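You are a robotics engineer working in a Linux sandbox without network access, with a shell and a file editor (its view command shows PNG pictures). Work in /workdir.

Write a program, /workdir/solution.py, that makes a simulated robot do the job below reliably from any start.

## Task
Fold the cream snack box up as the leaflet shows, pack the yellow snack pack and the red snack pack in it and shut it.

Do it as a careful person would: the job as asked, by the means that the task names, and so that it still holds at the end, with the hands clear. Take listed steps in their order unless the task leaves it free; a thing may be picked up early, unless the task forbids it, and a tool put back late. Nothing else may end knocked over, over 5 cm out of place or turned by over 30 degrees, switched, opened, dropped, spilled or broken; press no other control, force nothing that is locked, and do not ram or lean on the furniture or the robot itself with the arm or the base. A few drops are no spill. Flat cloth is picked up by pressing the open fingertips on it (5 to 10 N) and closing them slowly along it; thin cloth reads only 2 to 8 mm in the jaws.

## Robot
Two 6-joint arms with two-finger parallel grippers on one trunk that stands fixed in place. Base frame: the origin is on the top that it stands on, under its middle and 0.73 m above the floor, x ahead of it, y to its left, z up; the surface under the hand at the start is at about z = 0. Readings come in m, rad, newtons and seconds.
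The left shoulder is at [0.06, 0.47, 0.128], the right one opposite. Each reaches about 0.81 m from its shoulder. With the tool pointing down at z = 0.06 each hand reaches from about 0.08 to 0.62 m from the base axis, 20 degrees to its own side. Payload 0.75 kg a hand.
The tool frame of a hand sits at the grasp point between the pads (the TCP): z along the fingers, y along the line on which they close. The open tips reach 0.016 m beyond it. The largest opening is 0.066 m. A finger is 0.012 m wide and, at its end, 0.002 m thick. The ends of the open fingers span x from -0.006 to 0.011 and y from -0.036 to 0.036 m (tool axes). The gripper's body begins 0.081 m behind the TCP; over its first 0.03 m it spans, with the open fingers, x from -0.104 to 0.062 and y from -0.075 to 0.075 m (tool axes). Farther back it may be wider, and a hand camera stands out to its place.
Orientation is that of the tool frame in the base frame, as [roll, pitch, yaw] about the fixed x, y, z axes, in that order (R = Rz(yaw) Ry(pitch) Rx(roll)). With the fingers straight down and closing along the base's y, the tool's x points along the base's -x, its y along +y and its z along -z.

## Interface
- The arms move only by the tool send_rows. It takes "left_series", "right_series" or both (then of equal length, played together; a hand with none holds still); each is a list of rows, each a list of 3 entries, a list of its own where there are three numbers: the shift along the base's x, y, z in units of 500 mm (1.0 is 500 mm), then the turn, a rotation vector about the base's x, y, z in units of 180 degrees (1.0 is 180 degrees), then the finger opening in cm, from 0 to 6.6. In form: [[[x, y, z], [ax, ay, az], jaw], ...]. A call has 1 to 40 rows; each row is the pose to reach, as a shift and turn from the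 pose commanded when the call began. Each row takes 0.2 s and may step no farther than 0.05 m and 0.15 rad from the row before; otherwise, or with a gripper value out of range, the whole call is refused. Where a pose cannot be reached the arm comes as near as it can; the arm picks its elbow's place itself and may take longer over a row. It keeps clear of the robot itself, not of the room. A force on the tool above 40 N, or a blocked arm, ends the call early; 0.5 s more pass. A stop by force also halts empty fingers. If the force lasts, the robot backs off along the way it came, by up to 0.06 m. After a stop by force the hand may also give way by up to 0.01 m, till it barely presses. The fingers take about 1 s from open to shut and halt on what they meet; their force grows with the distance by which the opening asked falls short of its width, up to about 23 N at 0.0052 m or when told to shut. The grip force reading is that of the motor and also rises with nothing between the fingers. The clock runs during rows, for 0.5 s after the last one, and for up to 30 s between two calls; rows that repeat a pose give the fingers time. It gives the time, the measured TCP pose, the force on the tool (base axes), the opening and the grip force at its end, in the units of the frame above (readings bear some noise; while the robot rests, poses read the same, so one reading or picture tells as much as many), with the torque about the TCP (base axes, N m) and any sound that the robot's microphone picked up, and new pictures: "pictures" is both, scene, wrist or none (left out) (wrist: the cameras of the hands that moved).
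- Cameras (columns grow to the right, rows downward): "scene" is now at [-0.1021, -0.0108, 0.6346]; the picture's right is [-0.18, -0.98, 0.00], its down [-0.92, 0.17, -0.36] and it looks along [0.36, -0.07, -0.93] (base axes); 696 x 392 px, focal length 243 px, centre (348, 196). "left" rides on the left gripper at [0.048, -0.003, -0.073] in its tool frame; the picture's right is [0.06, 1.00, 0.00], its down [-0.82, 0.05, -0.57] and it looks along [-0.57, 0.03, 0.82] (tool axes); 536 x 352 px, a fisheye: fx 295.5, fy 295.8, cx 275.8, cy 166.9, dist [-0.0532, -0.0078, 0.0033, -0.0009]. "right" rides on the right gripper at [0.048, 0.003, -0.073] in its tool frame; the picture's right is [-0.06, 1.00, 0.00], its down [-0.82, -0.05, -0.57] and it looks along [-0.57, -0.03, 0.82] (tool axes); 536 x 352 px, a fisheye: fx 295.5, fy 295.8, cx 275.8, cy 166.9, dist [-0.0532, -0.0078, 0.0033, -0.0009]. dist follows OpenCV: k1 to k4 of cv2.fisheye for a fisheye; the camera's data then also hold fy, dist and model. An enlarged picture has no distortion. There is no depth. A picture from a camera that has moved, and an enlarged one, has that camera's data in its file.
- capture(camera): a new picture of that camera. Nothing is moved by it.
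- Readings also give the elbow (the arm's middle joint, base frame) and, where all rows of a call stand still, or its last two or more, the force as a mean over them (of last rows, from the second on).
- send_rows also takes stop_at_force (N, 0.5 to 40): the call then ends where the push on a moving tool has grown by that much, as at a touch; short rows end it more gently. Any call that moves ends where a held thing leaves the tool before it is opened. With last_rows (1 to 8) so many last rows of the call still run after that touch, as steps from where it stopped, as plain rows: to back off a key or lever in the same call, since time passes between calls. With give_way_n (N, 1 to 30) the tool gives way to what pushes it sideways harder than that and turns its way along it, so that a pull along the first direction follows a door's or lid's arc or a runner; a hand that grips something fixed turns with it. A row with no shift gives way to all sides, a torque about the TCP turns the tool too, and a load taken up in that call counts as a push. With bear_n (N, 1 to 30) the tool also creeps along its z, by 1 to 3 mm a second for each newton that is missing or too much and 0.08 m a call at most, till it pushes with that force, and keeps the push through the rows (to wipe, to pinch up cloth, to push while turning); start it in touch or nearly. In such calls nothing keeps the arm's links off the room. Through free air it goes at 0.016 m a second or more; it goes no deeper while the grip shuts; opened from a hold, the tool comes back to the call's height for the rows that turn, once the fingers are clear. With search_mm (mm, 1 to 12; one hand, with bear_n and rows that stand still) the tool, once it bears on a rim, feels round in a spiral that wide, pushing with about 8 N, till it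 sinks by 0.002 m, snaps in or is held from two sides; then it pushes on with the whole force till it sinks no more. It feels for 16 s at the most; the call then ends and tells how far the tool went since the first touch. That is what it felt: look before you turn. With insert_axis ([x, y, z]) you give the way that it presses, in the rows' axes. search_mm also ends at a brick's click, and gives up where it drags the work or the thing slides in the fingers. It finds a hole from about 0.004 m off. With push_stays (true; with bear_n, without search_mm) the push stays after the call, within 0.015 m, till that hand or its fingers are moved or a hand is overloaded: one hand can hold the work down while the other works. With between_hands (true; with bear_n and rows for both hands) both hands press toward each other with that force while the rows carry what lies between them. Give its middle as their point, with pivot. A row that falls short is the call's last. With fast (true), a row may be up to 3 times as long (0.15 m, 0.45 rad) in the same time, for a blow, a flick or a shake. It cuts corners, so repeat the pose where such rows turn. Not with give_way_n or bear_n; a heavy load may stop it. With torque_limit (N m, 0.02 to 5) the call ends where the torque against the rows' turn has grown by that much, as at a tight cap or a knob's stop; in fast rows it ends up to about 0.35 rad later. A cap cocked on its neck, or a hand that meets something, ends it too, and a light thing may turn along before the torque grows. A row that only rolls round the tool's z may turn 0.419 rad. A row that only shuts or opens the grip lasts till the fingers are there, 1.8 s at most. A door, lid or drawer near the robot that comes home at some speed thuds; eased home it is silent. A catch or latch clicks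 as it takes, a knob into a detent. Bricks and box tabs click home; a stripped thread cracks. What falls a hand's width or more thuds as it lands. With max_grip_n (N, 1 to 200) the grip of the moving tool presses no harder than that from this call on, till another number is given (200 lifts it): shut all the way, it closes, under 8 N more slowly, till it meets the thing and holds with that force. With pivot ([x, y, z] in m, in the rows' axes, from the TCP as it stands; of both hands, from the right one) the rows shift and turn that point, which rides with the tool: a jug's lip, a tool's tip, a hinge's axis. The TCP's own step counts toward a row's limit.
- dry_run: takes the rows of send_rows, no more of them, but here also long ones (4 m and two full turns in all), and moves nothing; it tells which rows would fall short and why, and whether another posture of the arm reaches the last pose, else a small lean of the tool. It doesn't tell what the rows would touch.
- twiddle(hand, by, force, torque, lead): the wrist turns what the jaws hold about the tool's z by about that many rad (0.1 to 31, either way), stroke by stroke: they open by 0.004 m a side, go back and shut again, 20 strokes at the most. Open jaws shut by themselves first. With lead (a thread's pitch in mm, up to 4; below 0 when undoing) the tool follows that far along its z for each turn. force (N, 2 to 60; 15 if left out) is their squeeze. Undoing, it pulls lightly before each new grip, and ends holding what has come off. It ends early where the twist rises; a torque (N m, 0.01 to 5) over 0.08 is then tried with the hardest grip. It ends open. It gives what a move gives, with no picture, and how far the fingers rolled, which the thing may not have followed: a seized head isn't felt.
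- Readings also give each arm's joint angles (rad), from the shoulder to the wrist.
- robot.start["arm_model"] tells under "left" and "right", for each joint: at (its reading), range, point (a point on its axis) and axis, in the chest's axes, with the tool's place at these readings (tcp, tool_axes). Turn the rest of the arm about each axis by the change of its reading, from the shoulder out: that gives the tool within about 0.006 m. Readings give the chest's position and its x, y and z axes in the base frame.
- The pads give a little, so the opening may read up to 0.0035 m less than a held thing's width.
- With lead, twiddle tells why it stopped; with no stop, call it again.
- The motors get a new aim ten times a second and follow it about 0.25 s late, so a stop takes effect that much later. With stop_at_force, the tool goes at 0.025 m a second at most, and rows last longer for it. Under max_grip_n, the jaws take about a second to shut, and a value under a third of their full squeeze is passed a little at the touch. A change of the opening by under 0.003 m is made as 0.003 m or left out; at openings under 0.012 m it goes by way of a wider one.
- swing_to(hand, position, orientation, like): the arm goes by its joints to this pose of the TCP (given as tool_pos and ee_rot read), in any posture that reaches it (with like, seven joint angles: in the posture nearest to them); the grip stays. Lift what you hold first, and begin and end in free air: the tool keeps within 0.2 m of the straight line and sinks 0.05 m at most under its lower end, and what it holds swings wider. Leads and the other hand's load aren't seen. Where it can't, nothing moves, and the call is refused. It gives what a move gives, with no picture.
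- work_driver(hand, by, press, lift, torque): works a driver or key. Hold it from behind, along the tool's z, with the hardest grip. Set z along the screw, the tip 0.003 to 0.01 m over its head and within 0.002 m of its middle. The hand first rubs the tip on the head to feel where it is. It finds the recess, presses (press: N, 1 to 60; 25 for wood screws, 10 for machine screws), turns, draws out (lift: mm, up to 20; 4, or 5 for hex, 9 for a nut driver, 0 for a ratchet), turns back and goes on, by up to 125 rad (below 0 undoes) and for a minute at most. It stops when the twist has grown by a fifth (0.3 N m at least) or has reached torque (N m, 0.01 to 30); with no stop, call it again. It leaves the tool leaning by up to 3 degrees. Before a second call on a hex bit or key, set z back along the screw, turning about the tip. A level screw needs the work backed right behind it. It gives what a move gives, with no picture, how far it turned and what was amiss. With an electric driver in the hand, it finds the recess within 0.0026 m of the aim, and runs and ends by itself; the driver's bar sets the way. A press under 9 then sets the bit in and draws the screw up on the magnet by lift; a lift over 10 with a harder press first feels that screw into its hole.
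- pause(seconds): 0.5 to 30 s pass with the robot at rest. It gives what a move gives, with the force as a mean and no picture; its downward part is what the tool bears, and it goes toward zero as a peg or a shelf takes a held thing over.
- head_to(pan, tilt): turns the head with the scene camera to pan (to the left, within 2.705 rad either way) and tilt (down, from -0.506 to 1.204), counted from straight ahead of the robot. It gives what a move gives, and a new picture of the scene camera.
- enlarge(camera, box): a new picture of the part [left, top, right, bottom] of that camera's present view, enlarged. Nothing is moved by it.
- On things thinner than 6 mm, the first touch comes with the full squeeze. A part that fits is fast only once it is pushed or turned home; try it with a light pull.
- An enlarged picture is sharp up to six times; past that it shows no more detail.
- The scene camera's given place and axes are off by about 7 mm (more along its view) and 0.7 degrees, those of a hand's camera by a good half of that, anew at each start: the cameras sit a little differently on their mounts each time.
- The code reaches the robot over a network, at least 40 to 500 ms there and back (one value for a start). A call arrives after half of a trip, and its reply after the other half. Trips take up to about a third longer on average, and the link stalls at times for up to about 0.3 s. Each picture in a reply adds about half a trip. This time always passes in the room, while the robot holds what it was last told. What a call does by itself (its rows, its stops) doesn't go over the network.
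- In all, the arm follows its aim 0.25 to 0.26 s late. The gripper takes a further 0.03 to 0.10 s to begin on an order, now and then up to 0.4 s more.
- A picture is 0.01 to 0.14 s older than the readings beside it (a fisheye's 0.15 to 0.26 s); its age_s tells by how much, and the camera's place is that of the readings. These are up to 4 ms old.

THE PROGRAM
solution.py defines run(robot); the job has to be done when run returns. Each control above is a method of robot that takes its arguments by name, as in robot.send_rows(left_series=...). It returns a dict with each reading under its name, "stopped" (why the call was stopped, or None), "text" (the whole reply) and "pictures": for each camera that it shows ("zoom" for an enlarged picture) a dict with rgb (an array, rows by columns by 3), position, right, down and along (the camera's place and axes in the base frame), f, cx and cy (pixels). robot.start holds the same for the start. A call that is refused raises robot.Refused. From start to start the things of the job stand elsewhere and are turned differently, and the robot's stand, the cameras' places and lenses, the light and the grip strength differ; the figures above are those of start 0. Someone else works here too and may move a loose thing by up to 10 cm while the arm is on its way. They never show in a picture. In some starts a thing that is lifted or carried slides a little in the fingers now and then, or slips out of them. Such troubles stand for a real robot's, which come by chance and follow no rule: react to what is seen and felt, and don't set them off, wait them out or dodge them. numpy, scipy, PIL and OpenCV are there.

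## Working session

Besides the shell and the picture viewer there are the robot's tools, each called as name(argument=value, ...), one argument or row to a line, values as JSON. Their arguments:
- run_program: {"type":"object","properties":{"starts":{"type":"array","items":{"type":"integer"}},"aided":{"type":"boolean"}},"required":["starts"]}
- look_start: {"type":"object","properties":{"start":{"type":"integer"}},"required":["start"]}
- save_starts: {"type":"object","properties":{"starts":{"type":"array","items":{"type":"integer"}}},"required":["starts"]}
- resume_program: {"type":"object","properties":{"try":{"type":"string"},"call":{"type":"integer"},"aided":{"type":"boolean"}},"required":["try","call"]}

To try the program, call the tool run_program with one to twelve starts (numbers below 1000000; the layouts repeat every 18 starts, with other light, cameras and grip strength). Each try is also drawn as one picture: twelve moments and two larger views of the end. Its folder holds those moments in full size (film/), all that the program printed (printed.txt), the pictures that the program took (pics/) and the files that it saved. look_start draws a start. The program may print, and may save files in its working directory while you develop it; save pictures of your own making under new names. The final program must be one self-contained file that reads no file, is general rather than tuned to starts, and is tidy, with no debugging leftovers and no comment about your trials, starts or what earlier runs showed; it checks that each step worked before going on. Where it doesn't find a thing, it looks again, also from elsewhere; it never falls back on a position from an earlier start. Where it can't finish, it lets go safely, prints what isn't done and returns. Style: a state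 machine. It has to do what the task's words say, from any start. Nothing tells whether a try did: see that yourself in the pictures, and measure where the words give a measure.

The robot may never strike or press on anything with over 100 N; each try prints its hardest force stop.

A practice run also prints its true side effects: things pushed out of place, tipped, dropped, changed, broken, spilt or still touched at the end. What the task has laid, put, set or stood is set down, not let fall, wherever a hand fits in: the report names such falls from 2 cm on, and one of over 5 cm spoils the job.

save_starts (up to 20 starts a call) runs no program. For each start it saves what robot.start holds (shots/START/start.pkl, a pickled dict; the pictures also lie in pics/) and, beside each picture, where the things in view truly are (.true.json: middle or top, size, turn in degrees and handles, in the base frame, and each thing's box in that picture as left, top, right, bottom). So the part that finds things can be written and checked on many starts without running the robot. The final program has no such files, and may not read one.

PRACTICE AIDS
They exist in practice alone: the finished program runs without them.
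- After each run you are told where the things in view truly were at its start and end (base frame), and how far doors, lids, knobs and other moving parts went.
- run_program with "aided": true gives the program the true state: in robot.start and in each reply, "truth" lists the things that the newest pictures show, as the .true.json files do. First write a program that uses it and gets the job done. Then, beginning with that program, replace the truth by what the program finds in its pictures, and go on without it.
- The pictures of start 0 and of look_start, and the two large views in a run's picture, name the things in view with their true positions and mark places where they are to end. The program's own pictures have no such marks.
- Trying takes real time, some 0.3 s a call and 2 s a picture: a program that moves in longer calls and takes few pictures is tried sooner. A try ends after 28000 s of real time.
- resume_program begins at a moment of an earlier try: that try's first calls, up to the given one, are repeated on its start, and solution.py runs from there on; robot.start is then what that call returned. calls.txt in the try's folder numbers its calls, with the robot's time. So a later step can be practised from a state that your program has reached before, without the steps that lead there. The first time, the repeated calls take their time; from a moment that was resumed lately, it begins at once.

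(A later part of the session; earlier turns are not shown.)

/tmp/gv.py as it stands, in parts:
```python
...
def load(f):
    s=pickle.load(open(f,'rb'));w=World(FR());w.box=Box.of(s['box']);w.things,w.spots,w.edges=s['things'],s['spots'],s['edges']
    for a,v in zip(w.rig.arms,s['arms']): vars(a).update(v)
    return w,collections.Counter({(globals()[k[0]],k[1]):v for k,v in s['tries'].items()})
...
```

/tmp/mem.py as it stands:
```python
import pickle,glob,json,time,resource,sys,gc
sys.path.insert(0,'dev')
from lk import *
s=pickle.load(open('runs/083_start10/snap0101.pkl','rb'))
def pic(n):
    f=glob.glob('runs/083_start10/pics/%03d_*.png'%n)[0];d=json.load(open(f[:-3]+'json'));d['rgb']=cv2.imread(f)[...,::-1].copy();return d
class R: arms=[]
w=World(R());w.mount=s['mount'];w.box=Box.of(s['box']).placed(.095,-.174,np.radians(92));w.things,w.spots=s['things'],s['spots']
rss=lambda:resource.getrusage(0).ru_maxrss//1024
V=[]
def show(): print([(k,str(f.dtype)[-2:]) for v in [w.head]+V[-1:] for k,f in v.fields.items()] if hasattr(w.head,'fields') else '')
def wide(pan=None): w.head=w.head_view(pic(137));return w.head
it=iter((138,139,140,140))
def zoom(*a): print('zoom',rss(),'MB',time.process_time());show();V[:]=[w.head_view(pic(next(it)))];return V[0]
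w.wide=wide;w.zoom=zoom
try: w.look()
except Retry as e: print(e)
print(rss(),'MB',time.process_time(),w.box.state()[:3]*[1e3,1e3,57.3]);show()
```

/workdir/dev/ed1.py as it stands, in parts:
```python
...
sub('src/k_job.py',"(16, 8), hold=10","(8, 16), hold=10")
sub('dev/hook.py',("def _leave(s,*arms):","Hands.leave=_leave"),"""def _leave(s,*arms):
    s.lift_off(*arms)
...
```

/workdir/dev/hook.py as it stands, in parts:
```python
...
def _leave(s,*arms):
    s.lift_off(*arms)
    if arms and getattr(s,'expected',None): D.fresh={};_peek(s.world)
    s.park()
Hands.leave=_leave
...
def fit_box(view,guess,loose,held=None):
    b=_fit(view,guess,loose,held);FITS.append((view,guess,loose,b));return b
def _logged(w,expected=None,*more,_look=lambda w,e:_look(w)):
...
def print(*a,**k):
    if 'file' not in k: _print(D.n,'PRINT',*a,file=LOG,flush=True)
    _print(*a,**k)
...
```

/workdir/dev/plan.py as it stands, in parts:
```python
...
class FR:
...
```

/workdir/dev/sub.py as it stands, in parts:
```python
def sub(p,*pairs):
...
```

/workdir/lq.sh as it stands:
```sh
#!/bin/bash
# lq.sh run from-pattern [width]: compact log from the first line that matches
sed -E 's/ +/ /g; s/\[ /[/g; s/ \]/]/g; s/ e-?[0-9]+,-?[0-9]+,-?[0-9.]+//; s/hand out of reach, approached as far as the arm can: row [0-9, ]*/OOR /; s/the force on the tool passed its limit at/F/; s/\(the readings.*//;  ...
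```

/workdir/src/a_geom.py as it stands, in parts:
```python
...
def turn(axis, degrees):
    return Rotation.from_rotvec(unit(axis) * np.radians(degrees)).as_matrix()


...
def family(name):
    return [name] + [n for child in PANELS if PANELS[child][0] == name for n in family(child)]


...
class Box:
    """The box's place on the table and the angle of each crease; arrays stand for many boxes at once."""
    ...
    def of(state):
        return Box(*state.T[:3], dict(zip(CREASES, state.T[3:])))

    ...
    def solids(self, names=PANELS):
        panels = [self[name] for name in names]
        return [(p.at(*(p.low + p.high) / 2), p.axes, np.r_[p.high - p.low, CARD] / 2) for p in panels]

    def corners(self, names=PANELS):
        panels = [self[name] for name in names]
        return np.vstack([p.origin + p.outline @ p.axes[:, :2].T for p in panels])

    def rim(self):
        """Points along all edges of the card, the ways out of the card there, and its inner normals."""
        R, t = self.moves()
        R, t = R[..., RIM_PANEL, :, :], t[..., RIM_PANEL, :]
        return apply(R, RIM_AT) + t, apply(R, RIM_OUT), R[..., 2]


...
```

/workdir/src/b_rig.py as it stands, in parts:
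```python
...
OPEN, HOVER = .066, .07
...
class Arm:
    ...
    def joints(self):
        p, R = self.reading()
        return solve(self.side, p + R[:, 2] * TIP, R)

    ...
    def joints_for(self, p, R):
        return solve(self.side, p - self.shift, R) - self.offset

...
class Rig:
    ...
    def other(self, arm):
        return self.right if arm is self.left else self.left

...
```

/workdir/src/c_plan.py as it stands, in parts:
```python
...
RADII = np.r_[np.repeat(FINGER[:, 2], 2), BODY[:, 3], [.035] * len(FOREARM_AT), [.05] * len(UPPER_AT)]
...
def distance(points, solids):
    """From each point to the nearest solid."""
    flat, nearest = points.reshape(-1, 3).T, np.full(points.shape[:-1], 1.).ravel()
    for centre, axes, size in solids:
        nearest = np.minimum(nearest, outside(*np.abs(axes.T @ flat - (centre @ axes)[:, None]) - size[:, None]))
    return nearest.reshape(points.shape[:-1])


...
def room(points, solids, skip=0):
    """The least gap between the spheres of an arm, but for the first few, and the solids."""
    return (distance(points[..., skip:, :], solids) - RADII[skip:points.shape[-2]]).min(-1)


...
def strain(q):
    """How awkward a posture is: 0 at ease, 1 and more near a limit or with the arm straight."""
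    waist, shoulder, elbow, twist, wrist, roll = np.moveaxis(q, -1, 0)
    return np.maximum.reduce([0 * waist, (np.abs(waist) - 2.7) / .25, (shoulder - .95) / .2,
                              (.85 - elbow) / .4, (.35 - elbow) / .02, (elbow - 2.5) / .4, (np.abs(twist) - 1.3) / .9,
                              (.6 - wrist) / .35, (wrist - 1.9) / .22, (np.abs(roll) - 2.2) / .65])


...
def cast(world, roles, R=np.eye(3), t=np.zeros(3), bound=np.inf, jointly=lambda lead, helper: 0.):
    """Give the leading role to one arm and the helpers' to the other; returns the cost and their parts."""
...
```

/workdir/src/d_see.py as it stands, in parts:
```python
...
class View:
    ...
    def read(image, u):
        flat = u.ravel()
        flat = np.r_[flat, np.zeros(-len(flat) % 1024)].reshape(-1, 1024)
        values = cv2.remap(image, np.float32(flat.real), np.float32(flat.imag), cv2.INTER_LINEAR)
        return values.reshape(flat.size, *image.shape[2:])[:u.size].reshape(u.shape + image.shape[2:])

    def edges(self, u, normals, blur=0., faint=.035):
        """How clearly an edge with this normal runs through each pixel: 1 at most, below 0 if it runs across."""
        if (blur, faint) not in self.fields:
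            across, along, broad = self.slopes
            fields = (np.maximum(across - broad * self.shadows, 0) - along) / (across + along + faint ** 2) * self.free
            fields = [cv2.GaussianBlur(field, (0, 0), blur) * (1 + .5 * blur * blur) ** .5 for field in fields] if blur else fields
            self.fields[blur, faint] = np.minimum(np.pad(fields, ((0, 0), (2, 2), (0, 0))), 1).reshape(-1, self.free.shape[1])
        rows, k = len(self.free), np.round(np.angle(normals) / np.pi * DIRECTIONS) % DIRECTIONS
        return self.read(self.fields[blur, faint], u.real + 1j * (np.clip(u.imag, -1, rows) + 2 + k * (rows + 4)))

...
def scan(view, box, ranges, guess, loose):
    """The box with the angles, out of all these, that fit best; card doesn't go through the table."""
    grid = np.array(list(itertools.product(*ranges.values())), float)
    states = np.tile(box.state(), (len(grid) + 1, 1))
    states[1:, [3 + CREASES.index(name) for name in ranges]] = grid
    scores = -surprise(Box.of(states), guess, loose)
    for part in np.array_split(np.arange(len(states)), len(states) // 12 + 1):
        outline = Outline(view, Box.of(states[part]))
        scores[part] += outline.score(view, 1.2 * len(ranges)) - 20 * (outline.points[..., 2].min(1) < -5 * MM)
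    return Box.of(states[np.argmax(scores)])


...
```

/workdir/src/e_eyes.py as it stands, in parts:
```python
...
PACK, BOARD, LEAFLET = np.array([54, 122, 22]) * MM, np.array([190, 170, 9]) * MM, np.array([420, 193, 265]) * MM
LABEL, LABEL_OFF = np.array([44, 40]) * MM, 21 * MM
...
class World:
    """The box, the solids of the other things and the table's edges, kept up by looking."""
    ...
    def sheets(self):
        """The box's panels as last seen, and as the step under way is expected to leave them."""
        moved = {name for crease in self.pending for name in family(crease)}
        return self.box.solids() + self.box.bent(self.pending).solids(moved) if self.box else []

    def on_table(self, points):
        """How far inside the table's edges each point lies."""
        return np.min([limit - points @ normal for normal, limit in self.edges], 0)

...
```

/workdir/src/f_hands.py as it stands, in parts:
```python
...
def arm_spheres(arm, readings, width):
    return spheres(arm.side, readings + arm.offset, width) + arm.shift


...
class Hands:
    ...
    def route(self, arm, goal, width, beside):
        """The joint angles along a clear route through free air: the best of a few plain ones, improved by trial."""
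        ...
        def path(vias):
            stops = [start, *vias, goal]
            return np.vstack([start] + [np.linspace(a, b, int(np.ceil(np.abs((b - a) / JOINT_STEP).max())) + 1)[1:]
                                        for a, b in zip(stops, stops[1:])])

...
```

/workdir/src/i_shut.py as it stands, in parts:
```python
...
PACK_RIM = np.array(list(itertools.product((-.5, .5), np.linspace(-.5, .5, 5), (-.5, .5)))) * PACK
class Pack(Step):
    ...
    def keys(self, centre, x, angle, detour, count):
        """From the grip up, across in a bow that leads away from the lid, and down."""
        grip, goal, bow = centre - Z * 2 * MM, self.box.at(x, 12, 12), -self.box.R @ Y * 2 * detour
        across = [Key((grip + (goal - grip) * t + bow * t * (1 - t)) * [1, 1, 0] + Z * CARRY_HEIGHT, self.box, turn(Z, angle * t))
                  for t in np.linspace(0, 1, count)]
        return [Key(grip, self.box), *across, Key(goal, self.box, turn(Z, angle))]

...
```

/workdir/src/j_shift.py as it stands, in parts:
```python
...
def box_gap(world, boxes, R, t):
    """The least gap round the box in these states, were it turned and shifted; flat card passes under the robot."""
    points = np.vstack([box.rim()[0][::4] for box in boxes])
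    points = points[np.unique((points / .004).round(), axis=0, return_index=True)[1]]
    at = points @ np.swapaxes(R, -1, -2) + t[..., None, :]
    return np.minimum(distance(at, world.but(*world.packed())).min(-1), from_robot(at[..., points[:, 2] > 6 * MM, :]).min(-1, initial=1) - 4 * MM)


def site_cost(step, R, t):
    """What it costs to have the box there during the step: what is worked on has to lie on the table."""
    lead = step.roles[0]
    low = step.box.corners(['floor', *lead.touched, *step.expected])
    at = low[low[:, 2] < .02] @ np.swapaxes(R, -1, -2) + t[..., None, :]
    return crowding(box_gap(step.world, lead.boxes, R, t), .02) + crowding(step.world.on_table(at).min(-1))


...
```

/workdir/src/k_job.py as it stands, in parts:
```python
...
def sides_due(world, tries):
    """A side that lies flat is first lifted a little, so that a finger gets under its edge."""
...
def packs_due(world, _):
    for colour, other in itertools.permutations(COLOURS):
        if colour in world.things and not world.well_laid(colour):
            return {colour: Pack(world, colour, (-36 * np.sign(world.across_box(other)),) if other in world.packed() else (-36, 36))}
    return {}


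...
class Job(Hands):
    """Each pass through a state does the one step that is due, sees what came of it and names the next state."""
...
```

```bash
cd /workdir; export OMP_NUM_THREADS=1 OPENBLAS_NUM_THREADS=1; PYTHONPATH=dev python - <<'E'
from sub import sub
sub('src/d_see.py',"""            fields = [cv2.GaussianBlur(field, (0, 0), blur) * (1 + .5 * blur * blur) ** .5 for field in fields] if blur else fields
""","""            fields = [cv2.GaussianBlur(field, (0, 0), blur) * np.float32(1 + .5 * blur * blur) ** .5 for field in fields] if blur else fields
            self.fields = dict(list(self.fields.items())[-3:])  # they are large, so only the latest are kept
""","len(states) // 12 + 1","len(states) // 6 + 1")
sub('dev/hook.py',"b=_fit(view,guess,loose,held);FITS.append((view,guess,loose,b));return b","b=_fit(view,guess,loose,held);FITS[:]=[None]*len(FITS)+[(view,)];return b",
"D.fresh={}\nWorld.look=_logged","D.fresh={};FITS.clear()\nWorld.look=_logged")
E
python /tmp/mem.py | grep MB; cat > /tmp/snap.py <<'E'
import sys;sys.path.insert(0,'dev')
from plan import *
def world_from(f):
    s=pickle.load(open(f,'rb'));w=World(FR());w.box=Box.of(s['box']);w.things,w.spots,w.edges=s['things'],s['spots'],s['edges']
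    for a,v in zip(w.rig.arms,s['arms']): a.offset,a.shift=v['offset'],v['shift']
    w.find_pack=lambda c:None;w.look=lambda *a,**k:None
    j=Job(w);j.state=s['state'];j.tries.update({(globals()[k[0]],k[1]):v for k,v in s['tries'].items()});return w,j
E
python - <<'E'
exec(open('/tmp/snap.py').read())
w,j=world_from('runs/083_start10/snap0101.pkl')
for n,s in sides_due(w,j.tries).items():
    low=s.box.corners(['floor',*s.roles[0].touched,*s.expected])
    print(n,s.cast(bound=12)[0],site_cost(s,np.eye(3),np.zeros(3)),box_gap(w,s.roles[0].boxes,np.eye(3),np.zeros(3)),w.on_table(low).min(),[distance(w.box.rim()[0],v).min() for v in w.things.values()])
E
```

```text
zoom 101 MB 0.312509781
zoom 335 MB 11.295679162
zoom 366 MB 23.51828844
366 MB 28.072855471 [  98.2 -185.7  162. ]
left side a little 0.12394543950276962 99.54120949254147 -0.054151576410211746 0.023540190082748796 [np.float64(0.1556124634785521), np.float64(0.10366693607463082), np.float64(0.14034475804556193), np.float64(0.07297596484822436)]
right side a little 0.13967732757868617 117.3576297594933 -0.054151576410211746 -0.02723640793939132 [np.float64(0.1556124634785521), np.float64(0.10366693607463082), np.float64(0.14034475804556193), np.float64(0.07297596484822436)]
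```

```bash
cd /workdir; for f in runs/08[0-3]_start*/log.txt; do awk -v f=${f:5:12} '/look/{split($0,a,"@");split(a[2],b," ");if(p){print f, "from",last,p,"got",b[1];p=""};last=b[1]} /Drag for/{n=split($0,c," to ");p=c[2]}' $f; done | sed -E 's/ +/ /g'; sed -n 100,112p runs/083_start10/calls.txt | tr '\n' ';'
```

```text
080_start0/l from 104,-232,-176 145,-149,123 0.9 l[-1 3] r[0 0] got 139,-196,157
080_start12/ from 114,-261,168 80,-174,-170 1.6 l[1 3] r[-1 3] got 87,-185,-179
080_start13/ from 95,-242,-166 80,-209,178 1.3 l[0 0] r[0 0] got 84,-215,-174
080_start3/l from 101,-194,147 145,-174,147 1.0 l[0 0] r[0 0] got 126,-179,145
082_start31/ from 99,-253,-168 70,-139,-168 1.0 l[ 3 -1] r[0 0] got 82,-154,-165
082_start31/ from 79,-154,-165 70,-189,-174 0.9 r[0 0] l[2 2] got 70,-184,-170
082_start4/l from 35,-180,145 120,-189,-169 19.7 l[0 0] r[0 0] got 94,-186,173
083_start11/ from 95,-191,163 169,-300,-151 79.7 l[-1 3] r[0 0] got 152,-290,-162
083_start17/ from 114,-250,144 184,-214,153 6.2 l[0 0] r[0 0] got 170,-216,148
083_start17/ from 170,-216,148 180,-199,88 101.3 l[-3 1] r[ 0 -3] got 175,-229,113
083_start17/ from 178,-227,110 155,-209,161 3.3 l[-4 4] r[0 0] got 120,-222,118
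083_start17/ from 120,-222,118 145,-199,154 2.8 l[-2 3] r[0 0] got 145,-225,129
100 220.1 s capture;101 220.5 s enlarge;102 240.7 s send_rows;103 244.3 s send_rows;104 244.6 s capture;105 247.1 s send_rows;106 249.1 s send_rows;107 253.7 s send_rows;108 255.1 s send_rows;109 257.1 s send_rows;110 262.1 s send_rows;111 265.5 s send_rows;112 265.7 s capture;
```

```bash
cd /workdir; ./lq.sh 083_start19 'Twist LW\|Twist RW' 150 > /dev/null; ./lq.sh 083_start19 'Twist' 135 | grep -v "crimp [lr]" | head -70
```

```text
443 Twist LW 0.0 r[8 -2] l[-1 3]
457 look B41(37) L26? LW64(68) @277,-26,132 0.83 
457 Carry for Crimp LW to 284,-124,72 4.0 l[0 0]
472 look B41(37) L21(25) LW66? @288,-121,72 0.80 
472 Crimp LW 0.1 r[0 -10] l[-3 1]
!! 495 stopped in row 2 (right hand): the held thing left the tool
!! 498 stopped in row 2 (right hand): the held thing left the tool
505 crimp clear r [-144.7 190.7 121.2] e [1.9 -0.9 2.4] F [-1.4 -1.4 1.2] w66 LW96
514 look B43(37) L21(29) P-2? LW96(94) RW0(4) @284,-123,70 0.75 
514 Carry for Twist RW to 304,60,106 2.0 r[0 0]
526 look B43(36) L21(30) RW3? @305,59,106 0.84 
526 Twist RW 0.0 l[-8 -2] r[3 1]
542 look B42(36) L22(29) P-0? RW65(67) @305,59,106 0.84 
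542 Crimp RW 0.3 l[0 -10] r[2 2]
!! 566 stopped in row 2 (left hand): the held thing left the tool
573 crimp clear l [145.3 186.6 123.] e [-1.3 -1.6 2.2] F [2.6 -1.3 0.7] w66 RW94
581 look B44 P2? RW94 @302,63,108 0.88 
581 Twist P 0.2 r[3 -4] l[-2 2]
596 look B30 P67 @302,63,108 0.83 
600 Pack yellow 0.0 l[0 0]
604 seen [1.7 -0.3 0.] -0.2 l [190.1 50. 65.4] e [1.1 -0.2 0.4] F [2.2 0.9 -0.1] w66 
612 over l [37.1 12.5 85.6] e [1.1 0.5 0.6] F [-2.7 -0.7 1.2] w54 
618 look RB85? L20? @302,63,109 0.86 
622 Pack red 1.3 l[0 5]
627 seen [2.2 -0.5 0.] -0.1 l [281.5 47.7 65.8] e [-1.3 -0.9 0.8] F [-0.6 -1.5 -0.6] w66 
633 over l [-35.9 11.3 86.] e [0.1 -0.7 1.] F [-3.4 -0.6 0.9] w54 
640 look @302,63,109 0.85 
644 Carry for Shut L to 304,60,-175 8.8 l[0 0]
655 look RB87 @307,61,-176 0.88 
655 Shut L 0.0 r[0 0] l[0 7] l[0 0]
667 lowered r [-1.1 27.7 112.2] e [-1.1 0.9 -0.7] F [-1.8 -3.1 -0.4] w0 B90 L42 P67
671 look LB90(85) RB90(86) T95(80) I84(99) B90 L42 @297,89,-175 0.86 x3
676 astride l [11.2 -85. 117.5] e [1.1 -0. 1.2] F [0.4 -2.3 -1.6] w43 B90 L64 P67
678 look LB90(85) RB90(86) T95(80) I84(99) L63 @298,58,-174 0.89 x3
681 tuck l [1.3 -68.5 97.2] e [-9.8 -13.7 -1.] F [-1.2 13.5 -7.9] w41 B87 L85 P108
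!! 686 stopped in row 1 (left hand): F 40 N 
701 look LB88(85) T95(80) I84(99) B87(90) L49(64) LW94 RW92 @298,58,-174 tilt4 0.08 x8
701 PRINT While shutting the lid: the box is not to be made out
706 look RB86? T95(80) I84(99) B90? L49(64) @298,58,-174 tilt4 0.09 x8
706 PRINT While shutting the lid: the box is not to be made out
711 look T95(80) I84(99) L49(64) @298,58,-174 tilt4 0.08 x8
711 PRINT While shutting the lid: the box is not to be made outawk: warning: escape sequence `\|' treated as plain `|'
```

```bash
cd /workdir; grep -n "look" runs/083_start19/log.txt | sed -E 's/.*(@.*)/\1/' | cut -d' ' -f1,2 | tr '\n' ' '; echo; sed -n 676,701p runs/083_start19/calls.txt | tr '\n' ';'; cat dev/pp.py; ls runs/083_start19/pics | grep scene.png | tail -14 | tr '\n' ' '
```

```text
@115,-165,161 e11,7,-0.9 @112,-165,158 e11,7,-0.6 @111,-165,157 e11,7,-1.0 @246,-65,173 e13,5,-0.7 @251,-65,175 e13,4,-1.0 @256,-64,178 e13,4,-1.3 @244,-50,163 e13,4,-1.4 @245,-50,163 e13,4,-0.8 @245,-50,163 e13,4,-0.8 @245,-50,163 e13,4,-0.8 @245,-50,163 e13,4,-0.8 @244,-50,163 e13,5,-0.7 @245,-50,163 e13,4,-0.8 @244,-50,163 e13,4,-0.9 @244,-49,163 e12,4,-1.3 @244,-50,163 e12,4,-1.4 @244,-51,163 e13,4,-0.6 @242,-53,162 e13,3,-0.5 @276,-26,132 e13,3,-0.6 @276,-26,132 e13,3,-0.5 @277,-26,132 e13,3,-0.4 @288,-121,72 e12,3,-0.6 @284,-123,70 e11,3,-0.6 @305,59,106 e14,3,-0.6 @305,59,106 e14,2,-1.3 @302,63,108 e14,3,-1.0 @302,63,108 e15,2,-1.0 @302,63,109 e14,2,-0.9 @302,63,109 e14,3,-0.9 @307,61,-176 e16,3,-0.8 @297,89,-175 e14,3,-0.5 @298,58,-174 e14,3,-0.9 @298,58,-174 e2,-162,-0.9 @298,58,-174 e2,-162,-0.9 @298,58,-174 e2,-162,-0.9 
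676 1525.6 s capture;677 1525.8 s capture;678 1526.1 s enlarge;679 1531.8 s send_rows;680 1534.1 s send_rows;681 1534.2 s capture;682 1535.6 s send_rows;683 1536.5 s send_rows;684 1537.4 s send_rows;685 1538.2 s send_rows;686 1539.5 s send_rows;687 1541.0 s send_rows;688 1541.8 s send_rows;689 1542.9 s send_rows;690 1543.8 s send_rows;691 1545.5 s send_rows;692 1547.2 s send_rows;693 1552.1 s send_rows;694 1553.0 s send_rows;695 1553.8 s swing_to;696 1554.8 s swing_to;697 1554.9 s capture;698 1555.2 s enlarge;699 1562.3 s enlarge;700 1573.2 s enlarge;701 1584.9 s enlarge;# pp.py run cols crop(l,t,r,b) scale call... : sheet of the pictures taken at these calls (a-b = range)
import sys,glob,cv2,numpy as np,os,re
R='runs/'+sys.argv[1];cols=int(sys.argv[2]);crop=eval(sys.argv[3]);k=float(sys.argv[4])
calls=[int(l.split()[0]) for l in open(R+'/calls.txt') if re.search('capture|enlarge|head_to',l)]
pics=sorted((f for f in glob.glob(R+'/pics/*.png') if not os.path.basename(f).startswith('000')),key=lambda f:int(os.path.basename(f).split('_')[0]))
want=[]
for a in sys.argv[5:]:
    lo,hi=(a.split('-')*2)[:2] if '-' in a else (a,a);want+=[(c,p) for c,p in zip(calls,pics) if int(lo)<=c<=int(hi) and ('-' not in a or 'scene' in p)]
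print(len(calls),len(pics),[(c,os.path.basename(p)) for c,p in want]);ims=[]
for c,p in want:
    im=cv2.imread(p)
    if 'scene' in p and crop: im=im[crop[1]:crop[3],crop[0]:crop[2]]
    H=int((crop[3]-crop[1] if crop else 392)*k);im=cv2.resize(im,(im.shape[1]*H//im.shape[0],H),interpolation=cv2.INTER_CUBIC if H>im.shape[0] else cv2.INTER_AREA)
    cv2.putText(im,str(c),(4,16),0,.6,(0,0,255),2);ims.append(im)
rows=[np.hstack(ims[i:i+cols]) for i in range(0,len(ims),cols)];W=max(r.shape[1] for r in rows)
cv2.imwrite('pics/a.png',np.vstack([np.pad(r,((0,0),(0,W-r.shape[1]),(0,0))) for r in rows]))
674_scene.png 676_scene.png 679_scene.png 687_scene.png 691_scene.png 700_scene.png 703_scene.png 709_scene.png 710_scene.png 714_scene.png 730_scene.png 735_scene.png 740_scene.png 745_scene.png 
```

```bash
cd /workdir; for s in 9 11 17 34; do echo == $s; ./lq.sh 083_start$s 'Shut L' 140 | grep -v "^took"; done
```

```text
== 9
743 Carry for Shut L to 194,-99,129 9.0 r[0 0]
758 look @194,-100,129 0.90 
758 Shut L 0.1 r[0 0] l[0 7] l[-3 0]
771 lowered r [1.1 26.5 112.8] e [1.1 -0.2 -0.1] F [0.8 -1.6 -0.3] w0 B90 L40 P67
775 look LB90(85) RB90(85) T89(80) I90(99) B90 L42 @218,-85,136 0.86 x3
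779 astride l [1.4 -83.3 117.4] e [-1.2 0.4 1.4] F [3.8 -0.8 -0.2] w43 B90 L63 P67
781 look LB85? RB90(85) T89(80) I90(99) L63 @190,-112,136 0.87 x3
784 tuck l [-8.2 -72.8 101.8] e [-8.8 -27.1 3.6] F [-3.3 11.8 -8.2] w42 B85 L71 P105
!! 790 stopped in row 1 (left hand): the arm was blocked
805 look RB89(85) T89(80) I90(99) B85(90) L43(64) LW90(93) @190,-112,136 0.14 x8
805 PRINT While shutting the lid: the box is not to be made out
808 look RB85? T80? I99? B47? RW93? @198,-142,139 0.91 x4
808 Carry for Shut L to 205,-89,109 1.4 r[0 0]
821 look RB88(85) T88(80) I91(99) @204,-89,110 0.76 
821 Shut L 0.2 r[0 0] l[0 7] l[-3 0]
834 lowered r [1.8 28.7 114.7] e [1.8 1.9 1.8] F [2. -1.6 -2.8] w0 B76 L57 P67
838 look LB92(85) RB89(85) T89(80) I90(99) B80(90) L59(51) @214,-92,116 0.81 x3
842 astride l [-0.7 -65.1 118.] e [0.5 -0.3 1.6] F [4.9 0.9 -2.] w43 B84 L68 P72
844 look LB89(85) RB89(85) T89(80) I90(99) B84(90) L68(63) P72 @215,-92,116 0.80 x3
847 tuck l [-0.4 -65.9 95.1] e [0.8 0.6 -3.1] F [0. 1.8 -2.7] w43 B85 L74 P90
855 tuck l [-2.4 -57. 91.8] e [-0.5 2.2 1.7] F [-2.5 2.1 -1.3] w43 B86 L75 P111
859 tuck l [-2.2 -63.6 62.3] e [-0.8 0.2 -1.] F [-4.7 2.3 -0.5] w43 B87 L85 P109
861 tuck l [-0.7 -82.5 64.6] e [-0.9 -3. -1.6] F [-0.6 -0.5 -0.8] w65 B87 L85 P92
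869 look T89(80) I90(99) B87 L85 P92(88) RW93(89) @235,-82,114 0.85 
869 PressShut L 0.0 r[0 0]
877 look T89(80) I90(99) RW93(89) @235,-82,114 0.86 
877 PressShut L 0.0 r[0 0]
887 look T89(80) I90(99) RW93(89) @235,-82,114 0.86 
887 PressShut L 0.0 r[0 0]
895 look T89(80) I90(99) L87 RW93(89) @235,-82,114 0.86 
898 look T80? I99? B88? P88? RW89? @235,-82,114 0.85 
898 PRINT The box is folded, packed and shut.
END done LS90 RS91 LF90 RF90 LB89 RB90 F89 T89 I90 B87 L87 P91 LW90 RW93
== 11
905 Shut L 0.2 r[3 0] l[0 7] l[0 0]
917 lowered r [-2.2 27.4 114.1] e [-2.2 -0.5 -0.] F [-0.2 -2.1 0.1] w0 B90 L42 P49
921 look LS91 RB90(86) T90(80) I89(99) B90 L46 @226,-46,176 0.83 x3
925 astride l [11.5 -77. 123.] e [0.7 1.5 2.8] F [0.4 -2.7 -2.3] w43 B90 L60 P58
927 look RB90(86) T90(80) I89(99) L60 P58 @226,-45,176 0.88 x3
930 tuck l [11.1 -76. 97.3] e [-0. 1. -0.9] F [2.2 -0.6 -1.3] w44 B90 L68 P86
935 tuck l [10.7 -70.1 91.4] e [-0.2 -0.3 1.2] F [2.6 -0.4 -0.6] w44 B88 L72 P100
939 tuck l [11.4 -73.6 64.1] e [0.3 0.9 0.8] F [1.6 -1.2 0.8] w44 B87 L84 P103
941 tuck l [12.4 -91.8 65.6] e [1. -1.5 -0.6] F [-0.1 0.9 -0.8] w64 B87 L84 P92
948 look LB90 T90(80) I89(99) B87 L84 P92(88) LW99(89) RW93(89) @228,-26,179 0.83 
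948 PressShut L 0.0 l[0 0]
956 look T90(80) I89(99) L93 P86 LW99(89) RW93(89) @228,-26,179 0.85 
959 look T80? I99? B88? LW89? RW89? @228,-26,179 0.85 
959 PRINT The box is folded, packed and shut.
END done LS91 RS90 LF90 RF90 LB90 RB89 F89 T90 I89 B88 L93 P86 LW99 RW93
== 17
824 Carry for Shut L to 294,-189,28 12.0 r[0 0]
838 look @295,-190,29 0.87 
838 Shut L 0.2 l[3 0] r[0 7] r[0 0]
TEXT 849 left OOR (row 1: the arm would meet the robot's body; s
860 look T87(80) I92(99) @308,-202,20 0.87 
860 Carry for Shut L to 304,-159,0 1.1 r[0 0]
873 look T87(80) I92(99) L20 @303,-160,0 0.90 
873 Shut L 0.1 l[0 0] r[0 7] r[0 0]
885 lowered l [-2.3 25.9 111.7] e [-2.3 -0.9 -1.3] F [1.5 -4.1 -0.6] w0 B90 L40 P67
889 look T91(80) I88(99) B90 L47 @311,-181,-6 0.85 x3
893 astride r [0.5 -77.1 117.5] e [-0.6 0. 1.4] F [-1.5 -0.9 -1.8] w43 B90 L60 P72
895 look T91(80) I88(99) L60 P73 @311,-181,-6 0.92 x3
898 tuck r [0.1 -77.2 98.2] e [-0.9 1.2 -0.] F [-0.9 1.2 -0.2] w44 B90 L66 P91
902 tuck r [1.5 -70.2 90.9] e [-0.4 1. 0.8] F [0. 1.4 -2.7] w44 B90 L68 P112
908 tuck r [0.5 -75.7 62.8] e [-0.7 0.2 -0.6] F [-2. 1.2 -2.2] w43 B90 L80 P113
910 tuck r [-1.2 -95. 64.2] e [-0.6 -3.5 -2.] F [0.6 0.8 -0.7] w64 B87 L84 P92
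917 look LB90 T91(80) I88(99) B87 L84 P92(88) @311,-193,-6 0.81 
917 PressShut L 0.0 r[0 0]
925 look T91(80) I88(99) L92 P88 @311,-193,-6 0.84 
928 look T91(80) I88(99) B88? @311,-193,-6 0.85 
928 PRINT The box is folded, packed and shut.
END done LS91 RS90 LF90 RF90 LB90 RB89 F89 T91 I88 B88 L92 P88 LW91 RW89
== 34
904 Carry for Shut L to 134,-139,-51 12.2 r[0 0]
917 look @134,-140,-52 0.95 
917 Shut L 0.0 l[0 0] r[0 7] r[0 0]
930 lowered l [-1.2 25. 112.4] e [-1.2 -1.8 -0.6] F [5.5 -2.2 -0.5] w0 B90 L42 P67
934 look LB90(86) RB90(86) T95(80) I84(99) B90 L47 @125,-158,-52 0.86 x3
938 astride r [7.8 -75.6 117.7] e [-0.9 -0.2 1.5] F [1.2 -1.2 -1.5] w43 B90 L61 P69
940 look LB90(86) RB86? T95(80) I84(99) L61 P69 @125,-158,-51 0.88 x3
943 tuck r [8.3 -76.7 98.7] e [-0.8 -0.3 0.5] F [1.9 0.4 -1.4] w43 B88 L70 P76
949 tuck r [9.1 -68. 90.2] e [0.1 1.1 0.] F [1.9 0.3 -1.9] w44 B87 L73 P99
954 tuck r [9.3 -73. 64.2] e [0.3 0.9 0.9] F [-0.3 1.4 -0.6] w43 B87 L84 P97
956 tuck r [9.3 -89.9 66.2] e [0.3 -0.3 0.] F [-1.7 0.3 0.2] w64 B87 L84 P92
963 look T95(80) I84(99) B87 L84 P92 LW92(101) @119,-166,-51 0.86 
963 PressShut L 0.0 r[0 0]
971 look RB89? T95(80) I84(99) L93 P87 @119,-166,-51 0.86 
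974 look T80? I99? B88? LW89? @119,-166,-51 0.85 
974 PRINT The box is folded, packed and shut.
END done LS91 RS90 LF90 RF90 LB90 RB90 F90 T95 I84 B88 L93 P87 LW92 RW92
```

```bash
cd /workdir; echo == 11; ./lq.sh 083_start11 'Twist P' 150 | sed '/Shut L 0/q'; echo == 34; ./lq.sh 083_start34 'Twist P' 150 | sed '/Shut L 0/q'; ./lq.sh 083_start34 'survey' 150 | head -22
```

```text
== 11
655 Carry for Twist P to 169,-99,-53 12.4 r[0 0]
666 look LW88? @170,-99,-53 0.83 
666 Twist P 0.4 l[3 -4] r[0 3]
682 look B30 P67 @169,-100,-53 0.85 
686 Pack yellow 0.0 l[0 0]
693 seen [1. 0.6 0.] -0.0 l [-223.6 201.7 65.6] e [-0.2 0.2 0.6] F [-1.6 0.9 0.2] w66 
700 over l [-36.2 13.2 84.5] e [-0.2 1.2 -0.5] F [3.6 -2.7 1.8] w53 
707 look LB91? @169,-100,-53 0.82 
711 Carry for Pack red to 244,-99,-8 0.9 r[0 0]
727 look @244,-99,-8 0.88 
731 Pack red 0.0 l[3 1]
TEXT 732 left OOR (row 18: the arm can't take that pose from th
!! 733 stopped in row 19 (left hand): the arm was blocked (upper arm on something outside)
737 look B29? @244,-99,-8 0.88 
741 Pack red 0.4 l[3 1]
747 PRINT While packing the snack packs: the box has been moved
754 look B14(20) L17 LW86 @241,-102,-14 0.87 
758 Carry for Raise B to 120,-134,-29 2.9 r[0 0]
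773 look B21 LW88? @121,-133,-30 0.86 
773 Carry for Raise B to 229,-89,9 4.8 r[0 0]
787 look @228,-91,8 0.84 
787 Raise B 0.8 l[0 -4] r[1 6]
804 look B42 L24? P62 LW86 @228,-95,8 0.85 
804 Carry for Crimp LW to 229,-89,-72 9.3 r[0 0]
818 look @231,-89,-73 0.81 
818 Crimp LW 0.2 l[0 -10] r[-3 1]
825 crimp l [-92.5 152.3 140.3] e [-0.9 1.8 -0.7] F [-2.8 -3. 0.6] w66 LW86
827 crimp l [-89.6 136.4 145.8] e [-1. 3.1 -0.9] F [-2.2 -2.1 0.3] w66 LW86
829 crimp l [-79.1 136. 144.8] e [-1.5 2.6 -1.9] F [2.6 1.9 0.3] w66 LW86
831 crimp l [-66.7 133.3 146.4] e [0.1 1.3 -0.7] F [-2.4 -2. 1.1] w66 LW86
833 crimp l [-57.5 133.7 147.6] e [1. 2.8 0.1] F [-2. -2.5 1.5] w66 LW92
835 crimp l [-48.8 134.3 147.6] e [0.6 3.3 0.2] F [4.6 1. 0.8] w66 LW100
837 crimp l [-43.2 134.3 147.8] e [2.3 1.6 0.9] F [-4.6 -1.3 1.2] w50 LW125
!! 838 stopped in row 2 (left hand): the held thing left the tool
840 crimp l [-38.6 138.4 148.5] e [1. 1.2 3.1] F [-1. -1.7 1.8] w36 LW141
842 crimp l [-35.2 145.1 148.] e [1.4 1.1 4.8] F [-2. -1.1 2.3] w18 LW162
!! 843 stopped in row 2 (left hand): the held thing left the tool
845 crimp l [-35.2 151.9 145.9] e [1.7 1.2 5.] F [-3.7 -2. 0.1] w12 LW168
848 crimp loose l [-38.9 132.4 155.3] e [1.9 3.5 6.8] F [-3.8 -1.4 0.5] w66 LW100
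850 crimp clear l [-145.5 186. 129.1] e [1.1 -0.5 5.5] F [-2.2 -1.5 0.6] w66 LW100
858 look P58? LW100 @231,-88,-73 0.81 
862 Carry for Pack red to 234,-64,175 5.1 r[0 0]
877 look P49(56) @234,-66,175 0.83 
881 Pack red 0.0 l[0 0]
886 seen [0.7 0.3 0.] -0.0 l [50.2 -169.2 65.1] e [-0.8 -0.3 0.1] F [0.8 0.2 -0.4] w66 
894 over l [35.9 11.4 83.9] e [-0.1 -0.6 -1.1] F [-1.7 5.2 1.3] w53 
901 look P49(56) @234,-65,175 0.82 
905 Shut L 0.2 r[3 0] l[0 7] l[0 0]
== 34
664 Carry for Twist P to 145,-89,-36 12.0 r[0 0]
678 look @144,-90,-37 0.88 
678 Twist P 0.4 l[3 -4] r[-3 1]
694 look B29 P67 @144,-90,-37 0.91 
702 Pack yellow 0.0 l[0 -3]
707 seen [-2.6 -2.7 0.] 0.2 l [-162.6 222.1 65.7] e [0.1 0.8 0.7] F [0.3 0.2 -1.5] w66 
716 PRINT While packing the snack packs: the box has been moved
723 look P67(63) LW94(92) @166,-262,-51 0.88 
727 Carry for Pack yellow to 120,-149,-51 6.7 r[0 0]
741 look LW92? @119,-149,-51 0.93 
745 Pack yellow 0.2 l[-1 3]
750 seen [-2.3 -2.4 0.] -0.3 l [-245.3 229.2 65.2] e [0.7 0. 0.2] F [-0.7 0.3 -0.7] w66 
764 PRINT While packing the snack packs: the box has been moved
771 look L20 @126,-154,-56 0.93 
775 Carry for Pack yellow to 145,-74,-26 1.8 r[0 0]
788 look @144,-75,-26 0.87 
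794 Pack yellow 1.7 l[-1 -5]
801 seen [-2.3 -2. 0.] 0.3 l [-115.8 233.4 64.5] e [-1.1 -0.4 -0.5] F [0.1 -1.2 -1.1] w66 
812 PRINT While packing the snack packs: the box has been moved
821 look T79 I100 B36 @177,-279,-34 0.90 x3
825 Carry for Pack yellow to 145,-124,-49 12.3 r[0 3]
840 look @144,-122,-50 0.86 
844 Pack yellow 0.5 l[1 -3]
849 seen [-1.5 -0.4 0.] -0.1 l [-235.8 194.4 65.5] e [0.1 0. -0.] F [-2. -0.1 -0.2] w66 
855 over l [-36.1 13.3 85.7] e [-0.1 1.3 0.7] F [2.9 -2.3 1.3] w53 
862 look L22? P65? @144,-122,-50 0.90 
866 Carry for Pack red to 145,-149,-89 12.0 r[0 0]
877 look P67 @145,-149,-90 0.89 
881 Pack red 0.1 r[-3 2]
887 seen [0.8 -1.2 0.] 0.0 r [-262.1 65.5 58.4] e [-0.1 0.5 0.3] F [-3.8 0.8 0.9] w66 
893 over r [36.3 12.3 85.1] e [0.3 0.3 0.1] F [1.2 -0.5 0.6] w53 
900 look B34? @145,-150,-90 0.87 
904 Carry for Shut L to 134,-139,-51 12.2 r[0 0]
917 look @134,-140,-52 0.95 
917 Shut L 0.0 l[0 0] r[0 7] r[0 0]
11 survey @86,-197,178 l424,-245e14 b186,157e10 r225,130e10 y148,184e10 edges []
119 look @86,-197,178 0.92 
 cal l 10 off [0.2 0.6 -0.4 1.4 1.5 1.5] shift [1.7 8.1 0.2] cam [-0.5 -0.8 5.3] miss 1.4 2.3
 cal r 12 off [1.3 0.5 0. -4. -0.1 0.5] shift [4.1 12.7 -0.2] cam [-1.8 -4.1 -6.1] miss 1.5 2.5
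119 Raise left side a little 0.1 r[1 0] l[0 6]
!! 127 stopped in row 4 (left hand): F 40 N 
139 look @81,-197,176 0.97 
139 Raise left side a little 0.1 r[1 -3] l[0 6]
!! 146 stopped in row 5 (left hand): F 40 N 
158 look @76,-198,175 0.97 
158 Raise left side a little 0.2 r[2 0] l[0 6]
176 look LS11 @73,-198,173 0.97 
176 Raise LS 0.2 l[1 5] r[-2 -2]
205 look LS89 LF-20 LB-20 @72,-197,174 0.95 
205 Carry for Raise right side a little to 169,-189,168 11.7 r[0 0]
217 look @169,-189,168 0.95 
217 Raise right side a little 0.3 r[-1 0] l[2 5]
235 look RS5 @175,-188,172 0.97 
235 Raise RS 0.3 r[-1 0] l[2 5]
256 look RS89 RF-22 RB-22 @176,-188,172 0.97 
256 Ear LB 0.2 r[1 2] l[0 3]
271 look LS80(83) LB86(83) @176,-188,172 0.92 
```

```bash
cd /workdir; export OMP_NUM_THREADS=1 OPENBLAS_NUM_THREADS=1; cat >> /tmp/snap.py <<'E'
def real_arms(w,s):
    for a,v in zip(w.rig.arms,s['arms']): vars(a).update(v);a.tried=list(v['tried'])
for n in 'pose_at','joints_for': setattr(FA,n,getattr(Arm,n))
FA.joints=lambda a:a.joints_for(a.p,a.R)
E
python - <<'E'
exec(open('/tmp/snap.py').read())
for f in '34/snap0702','34/snap0745','34/snap0794','34/snap0844','11/snap0731','11/snap0741':
    f='runs/083_start'+f+'.pkl';w,j=world_from(f);real_arms(w,pickle.load(open(f,'rb')))
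    (c,st),=packs_due(w,j.tries).items();cost,(lead,)=st.cast();arm=lead.arm;centre,axes,_=w.things[c][0]
    ks=st.keys(centre,*lead.label,25);q=np.array([arm.joints_for(k.p,k.turn@lead.R) for k in ks]);at=arm_spheres(arm,q,.054)
    sol=w.box.solids(family('back wall'));g=distance(at,sol)-RADII
    pk=np.array([distance(k.p+PACK_RIM@(k.turn@axes).T,sol).min() for k in ks])
    print(f[14:-4],c,'%.1f'%cost,np.round(lead.label,2),'q0',q[0].round(1),'q1',q[-1].round(1),'gap',(g.min(1)[::2]*1e3).round().astype(int),'sphere',np.unravel_index(g.argmin(),g.shape),'pack %d'%(pk.min()*1e3),'dq %.2f'%np.abs(np.diff(q[1:-1],axis=0)).max())
    if '11/' in f:
        label,ahead=centre+axes@[0,-LABEL_OFF,PACK[2]/2],lead.R[:,0];over=centre+Z*.045;goal=arm.joints_for(over+ahead*max((label-over)@ahead-.008,0),lead.R)
        o=w.rig.other(arm);path=st.route(arm,goal,OPEN,[arm_spheres(o,o.joints(),o.width)]);at=arm_spheres(arm,path,OPEN)
        print('  route',len(path),'goal',goal.round(2),'gap',(room(at,w.sheets())*1e3).round().astype(int),'strain',strain(path).round(1));print(path[14:].round(2).tolist())
E
grep -A1 "^TEXT 732" runs/083_start11/log.txt | cut -c1-200; grep "^TEXT 849" runs/083_start17/log.txt
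```

```text
34/snap0702 yellow 0.0 [36.  -0.1  0.2] q0 [-1.1 -0.   2.4 -0.5  0.7  1.4] q1 [-1.3  0.8  1.  -0.3  1.1  1. ] gap [ 14  -7 -12   8  11  29  49  66  81  94 104  96  82  39] sphere (np.int64(4), np.int64(4)) pack 0 dq 0.07
34/snap0745 yellow 0.2 [-36.  165.2   0. ] q0 [-1.4  0.2  2.1  0.2  1.1  0.6] q1 [-1.4  0.8  0.9 -0.3  1.2 -2. ] gap [71 63 46 32 21 14 12 15 19 26 30 35 46 23] sphere (np.int64(12), np.int64(12)) pack -1 dq 0.14
34/snap0794 yellow 1.6 [36.  10.1  0.2] q0 [-0.9 -0.   2.4 -0.9  0.7  1.9] q1 [-1.2  0.6  1.4 -0.6  0.7  1.2] gap [  1 -20 -20 -10   5  21  41  58  73  84  83  73  60  26] sphere (np.int64(5), np.int64(17)) pack 0 dq 0.07
34/snap0844 yellow 0.5 [-36.  -13.7   0.1] q0 [-1.1 -0.   2.4 -0.5  0.7 -1.7] q1 [-1.3  0.7  1.1 -0.3  1.1 -1.9] gap [87 71 52 35 27 30 35 23 10  4  7 16 28 13] sphere (np.int64(18), np.int64(15)) pack 6 dq 0.06
11/snap0731 red 0.0 [ 36.  -99.9   0. ] q0 [-1.4  0.2  2.   0.4  0.9 -1.7] q1 [-1.2  0.8  1.1 -0.2  1.   0.6] gap [-20 -12 -19 -23 -13  -4   0  13  30  48  57  66  70  36] sphere (np.int64(6), np.int64(12)) pack -1 dq 0.10
  route 31 goal [-1.5  0.1  2.   0.4  1.  -1.7] gap [310 299 297 311 338 351 361 372 382 391 390 388 385 365 325 292 268 252 246 247 253 262 232 200 167 132  97  67  31  -5  -5] strain [-0. -0. -0. -0. -0. -0. -0. -0. -0. -0. -0. -0. -0. -0. -0. -0. -0. -0. -0. -0. -0. -0. -0. -0. -0. -0. -0. -0. -0. -0. -0.]
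[[-1.45, -0.74, 1.56, -0.18, 1.16, -0.23], [-1.55, -0.72, 1.61, -0.15, 1.26, -0.3], [-1.64, -0.69, 1.65, -0.12, 1.36, -0.36], [-1.73, -0.67, 1.7, -0.08, 1.46, -0.42], [-1.83, -0.64, 1.74, -0.05, 1.56, -0.48], [-1.92, -0.62, 1.79, -0.02, 1.66, -0.54], [-2.01, -0.59, 1.83, 0.01, 1.76, -0.61], [-2.11, -0.57, 1.88, 0.04, 1.86, -0.67], [-2.03, -0.48, 1.89, 0.09, 1.75, -0.8], [-1.95, -0.39, 1.9, 0.13, 1.65, -0.93], [-1.87, -0.3, 1.91, 0.17, 1.54, -1.06], [-1.79, -0.21, 1.92, 0.21, 1.44, -1.19], [-1.71, -0.12, 1.93, 0.25, 1.33, -1.32], [-1.63, -0.03, 1.94, 0.3, 1.23, -1.45], [-1.55, 0.06, 1.95, 0.34, 1.13, -1.58], [-1.47, 0.15, 1.96, 0.38, 1.02, -1.7], [-1.47, 0.15, 1.96, 0.38, 1.02, -1.7]]
11/snap0741 red 0.4 [ 36.  260.2   0. ] q0 [-1.4  0.2  2.   0.4  0.9  1.4] q1 [-1.2  0.8  1.1 -0.2  1.  -2.5] gap [-20  -7 -10 -15  -1  21  38  43  50  61  41  26  33  21] sphere (np.int64(0), np.int64(6)) pack -1 dq 0.22
  route 49 goal [-1.4  0.1  1.9  0.4  1.   1.5] gap [308 310 312 313 314 314 314 317 320 324 327 330 333 336 339 342 345 347 349 351 352 353 354 354 354 353 352 350 348 345 342 338 334 334 333 331 329 326 322 317 289 243 190 135  83  39  12 -16 -16] strain [ 0.   0.   0.   0.   0.   0.   0.   0.   0.  -0.  -0.  -0.  -0.  -0.   0.   0.1  0.1  0.2  0.2  0.3  0.3  0.4  0.4  0.5  0.5  0.6  0.6  0.6  0.7  0.7  0.8  0.8  0.9  0.6  0.4  0.2 -0.  -0.  -0.
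 -0.  -0.  -0.  -0.  -0.  -0.  -0.  -0.  -0.  -0. ]
[[-0.56, -0.45, 0.84, -0.32, 1.21, 0.41], [-0.66, -0.46, 0.82, -0.31, 1.25, 0.36], [-0.76, -0.47, 0.8, -0.3, 1.29, 0.3], [-0.86, -0.48, 0.78, -0.29, 1.33, 0.25], [-0.96, -0.48, 0.76, -0.27, 1.38, 0.2], [-1.06, -0.49, 0.74, -0.26, 1.42, 0.14], [-1.16, -0.5, 0.72, -0.25, 1.46, 0.09], [-1.26, -0.51, 0.71, -0.24, 1.5, 0.04], [-1.36, -0.52, 0.69, -0.22, 1.54, -0.02], [-1.46, -0.52, 0.67, -0.21, 1.58, -0.07], [-1.56, -0.53, 0.65, -0.2, 1.62, -0.12], [-1.66, -0.54, 0.63, -0.19, 1.67, -0.18], [-1.76, -0.55, 0.61, -0.17, 1.71, -0.23], [-1.86, -0.55, 0.59, -0.16, 1.75, -0.28], [-1.96, -0.56, 0.57, -0.15, 1.79, -0.34], [-2.06, -0.57, 0.55, -0.13, 1.83, -0.39], [-2.16, -0.58, 0.54, -0.12, 1.87, -0.44], [-2.26, -0.58, 0.52, -0.11, 1.91, -0.5], [-2.36, -0.59, 0.5, -0.1, 1.96, -0.55], [-2.29, -0.54, 0.59, -0.07, 1.89, -0.41], [-2.23, -0.49, 0.69, -0.03, 1.83, -0.28], [-2.17, -0.45, 0.79, -0.0, 1.77, -0.14], [-2.1, -0.4, 0.88, 0.03, 1.71, -0.0], [-2.04, -0.35, 0.98, 0.06, 1.65, 0.13], [-1.98, -0.3, 1.08, 0.09, 1.58, 0.27], [-1.92, -0.25, 1.17, 0.12, 1.52, 0.41], [-1.85, -0.2, 1.27, 0.16, 1.46, 0.55], [-1.79, -0.15, 1.36, 0.19, 1.4, 0.68], [-1.73, -0.1, 1.46, 0.22, 1.34, 0.82], [-1.66, -0.05, 1.56, 0.25, 1.27, 0.96], [-1.6, -0.01, 1.65, 0.28, 1.21, 1.09], [-1.54, 0.04, 1.75, 0.31, 1.15, 1.23], [-1.47, 0.09, 1.85, 0.34, 1.09, 1.37], [-1.41, 0.14, 1.94, 0.38, 1.03, 1.51], [-1.41, 0.14, 1.94, 0.38, 1.03, 1.51]]
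TEXT 732 left hand out of reach, approached as far as the arm can: row 18 (row 18: the arm can't take that pose from th
732 PRINT While packing the snack packs: a pose was out of reach
TEXT 849 left hand out of reach, approached as far as the arm can: row 1 (row 1: the arm would meet the robot's body; s
```

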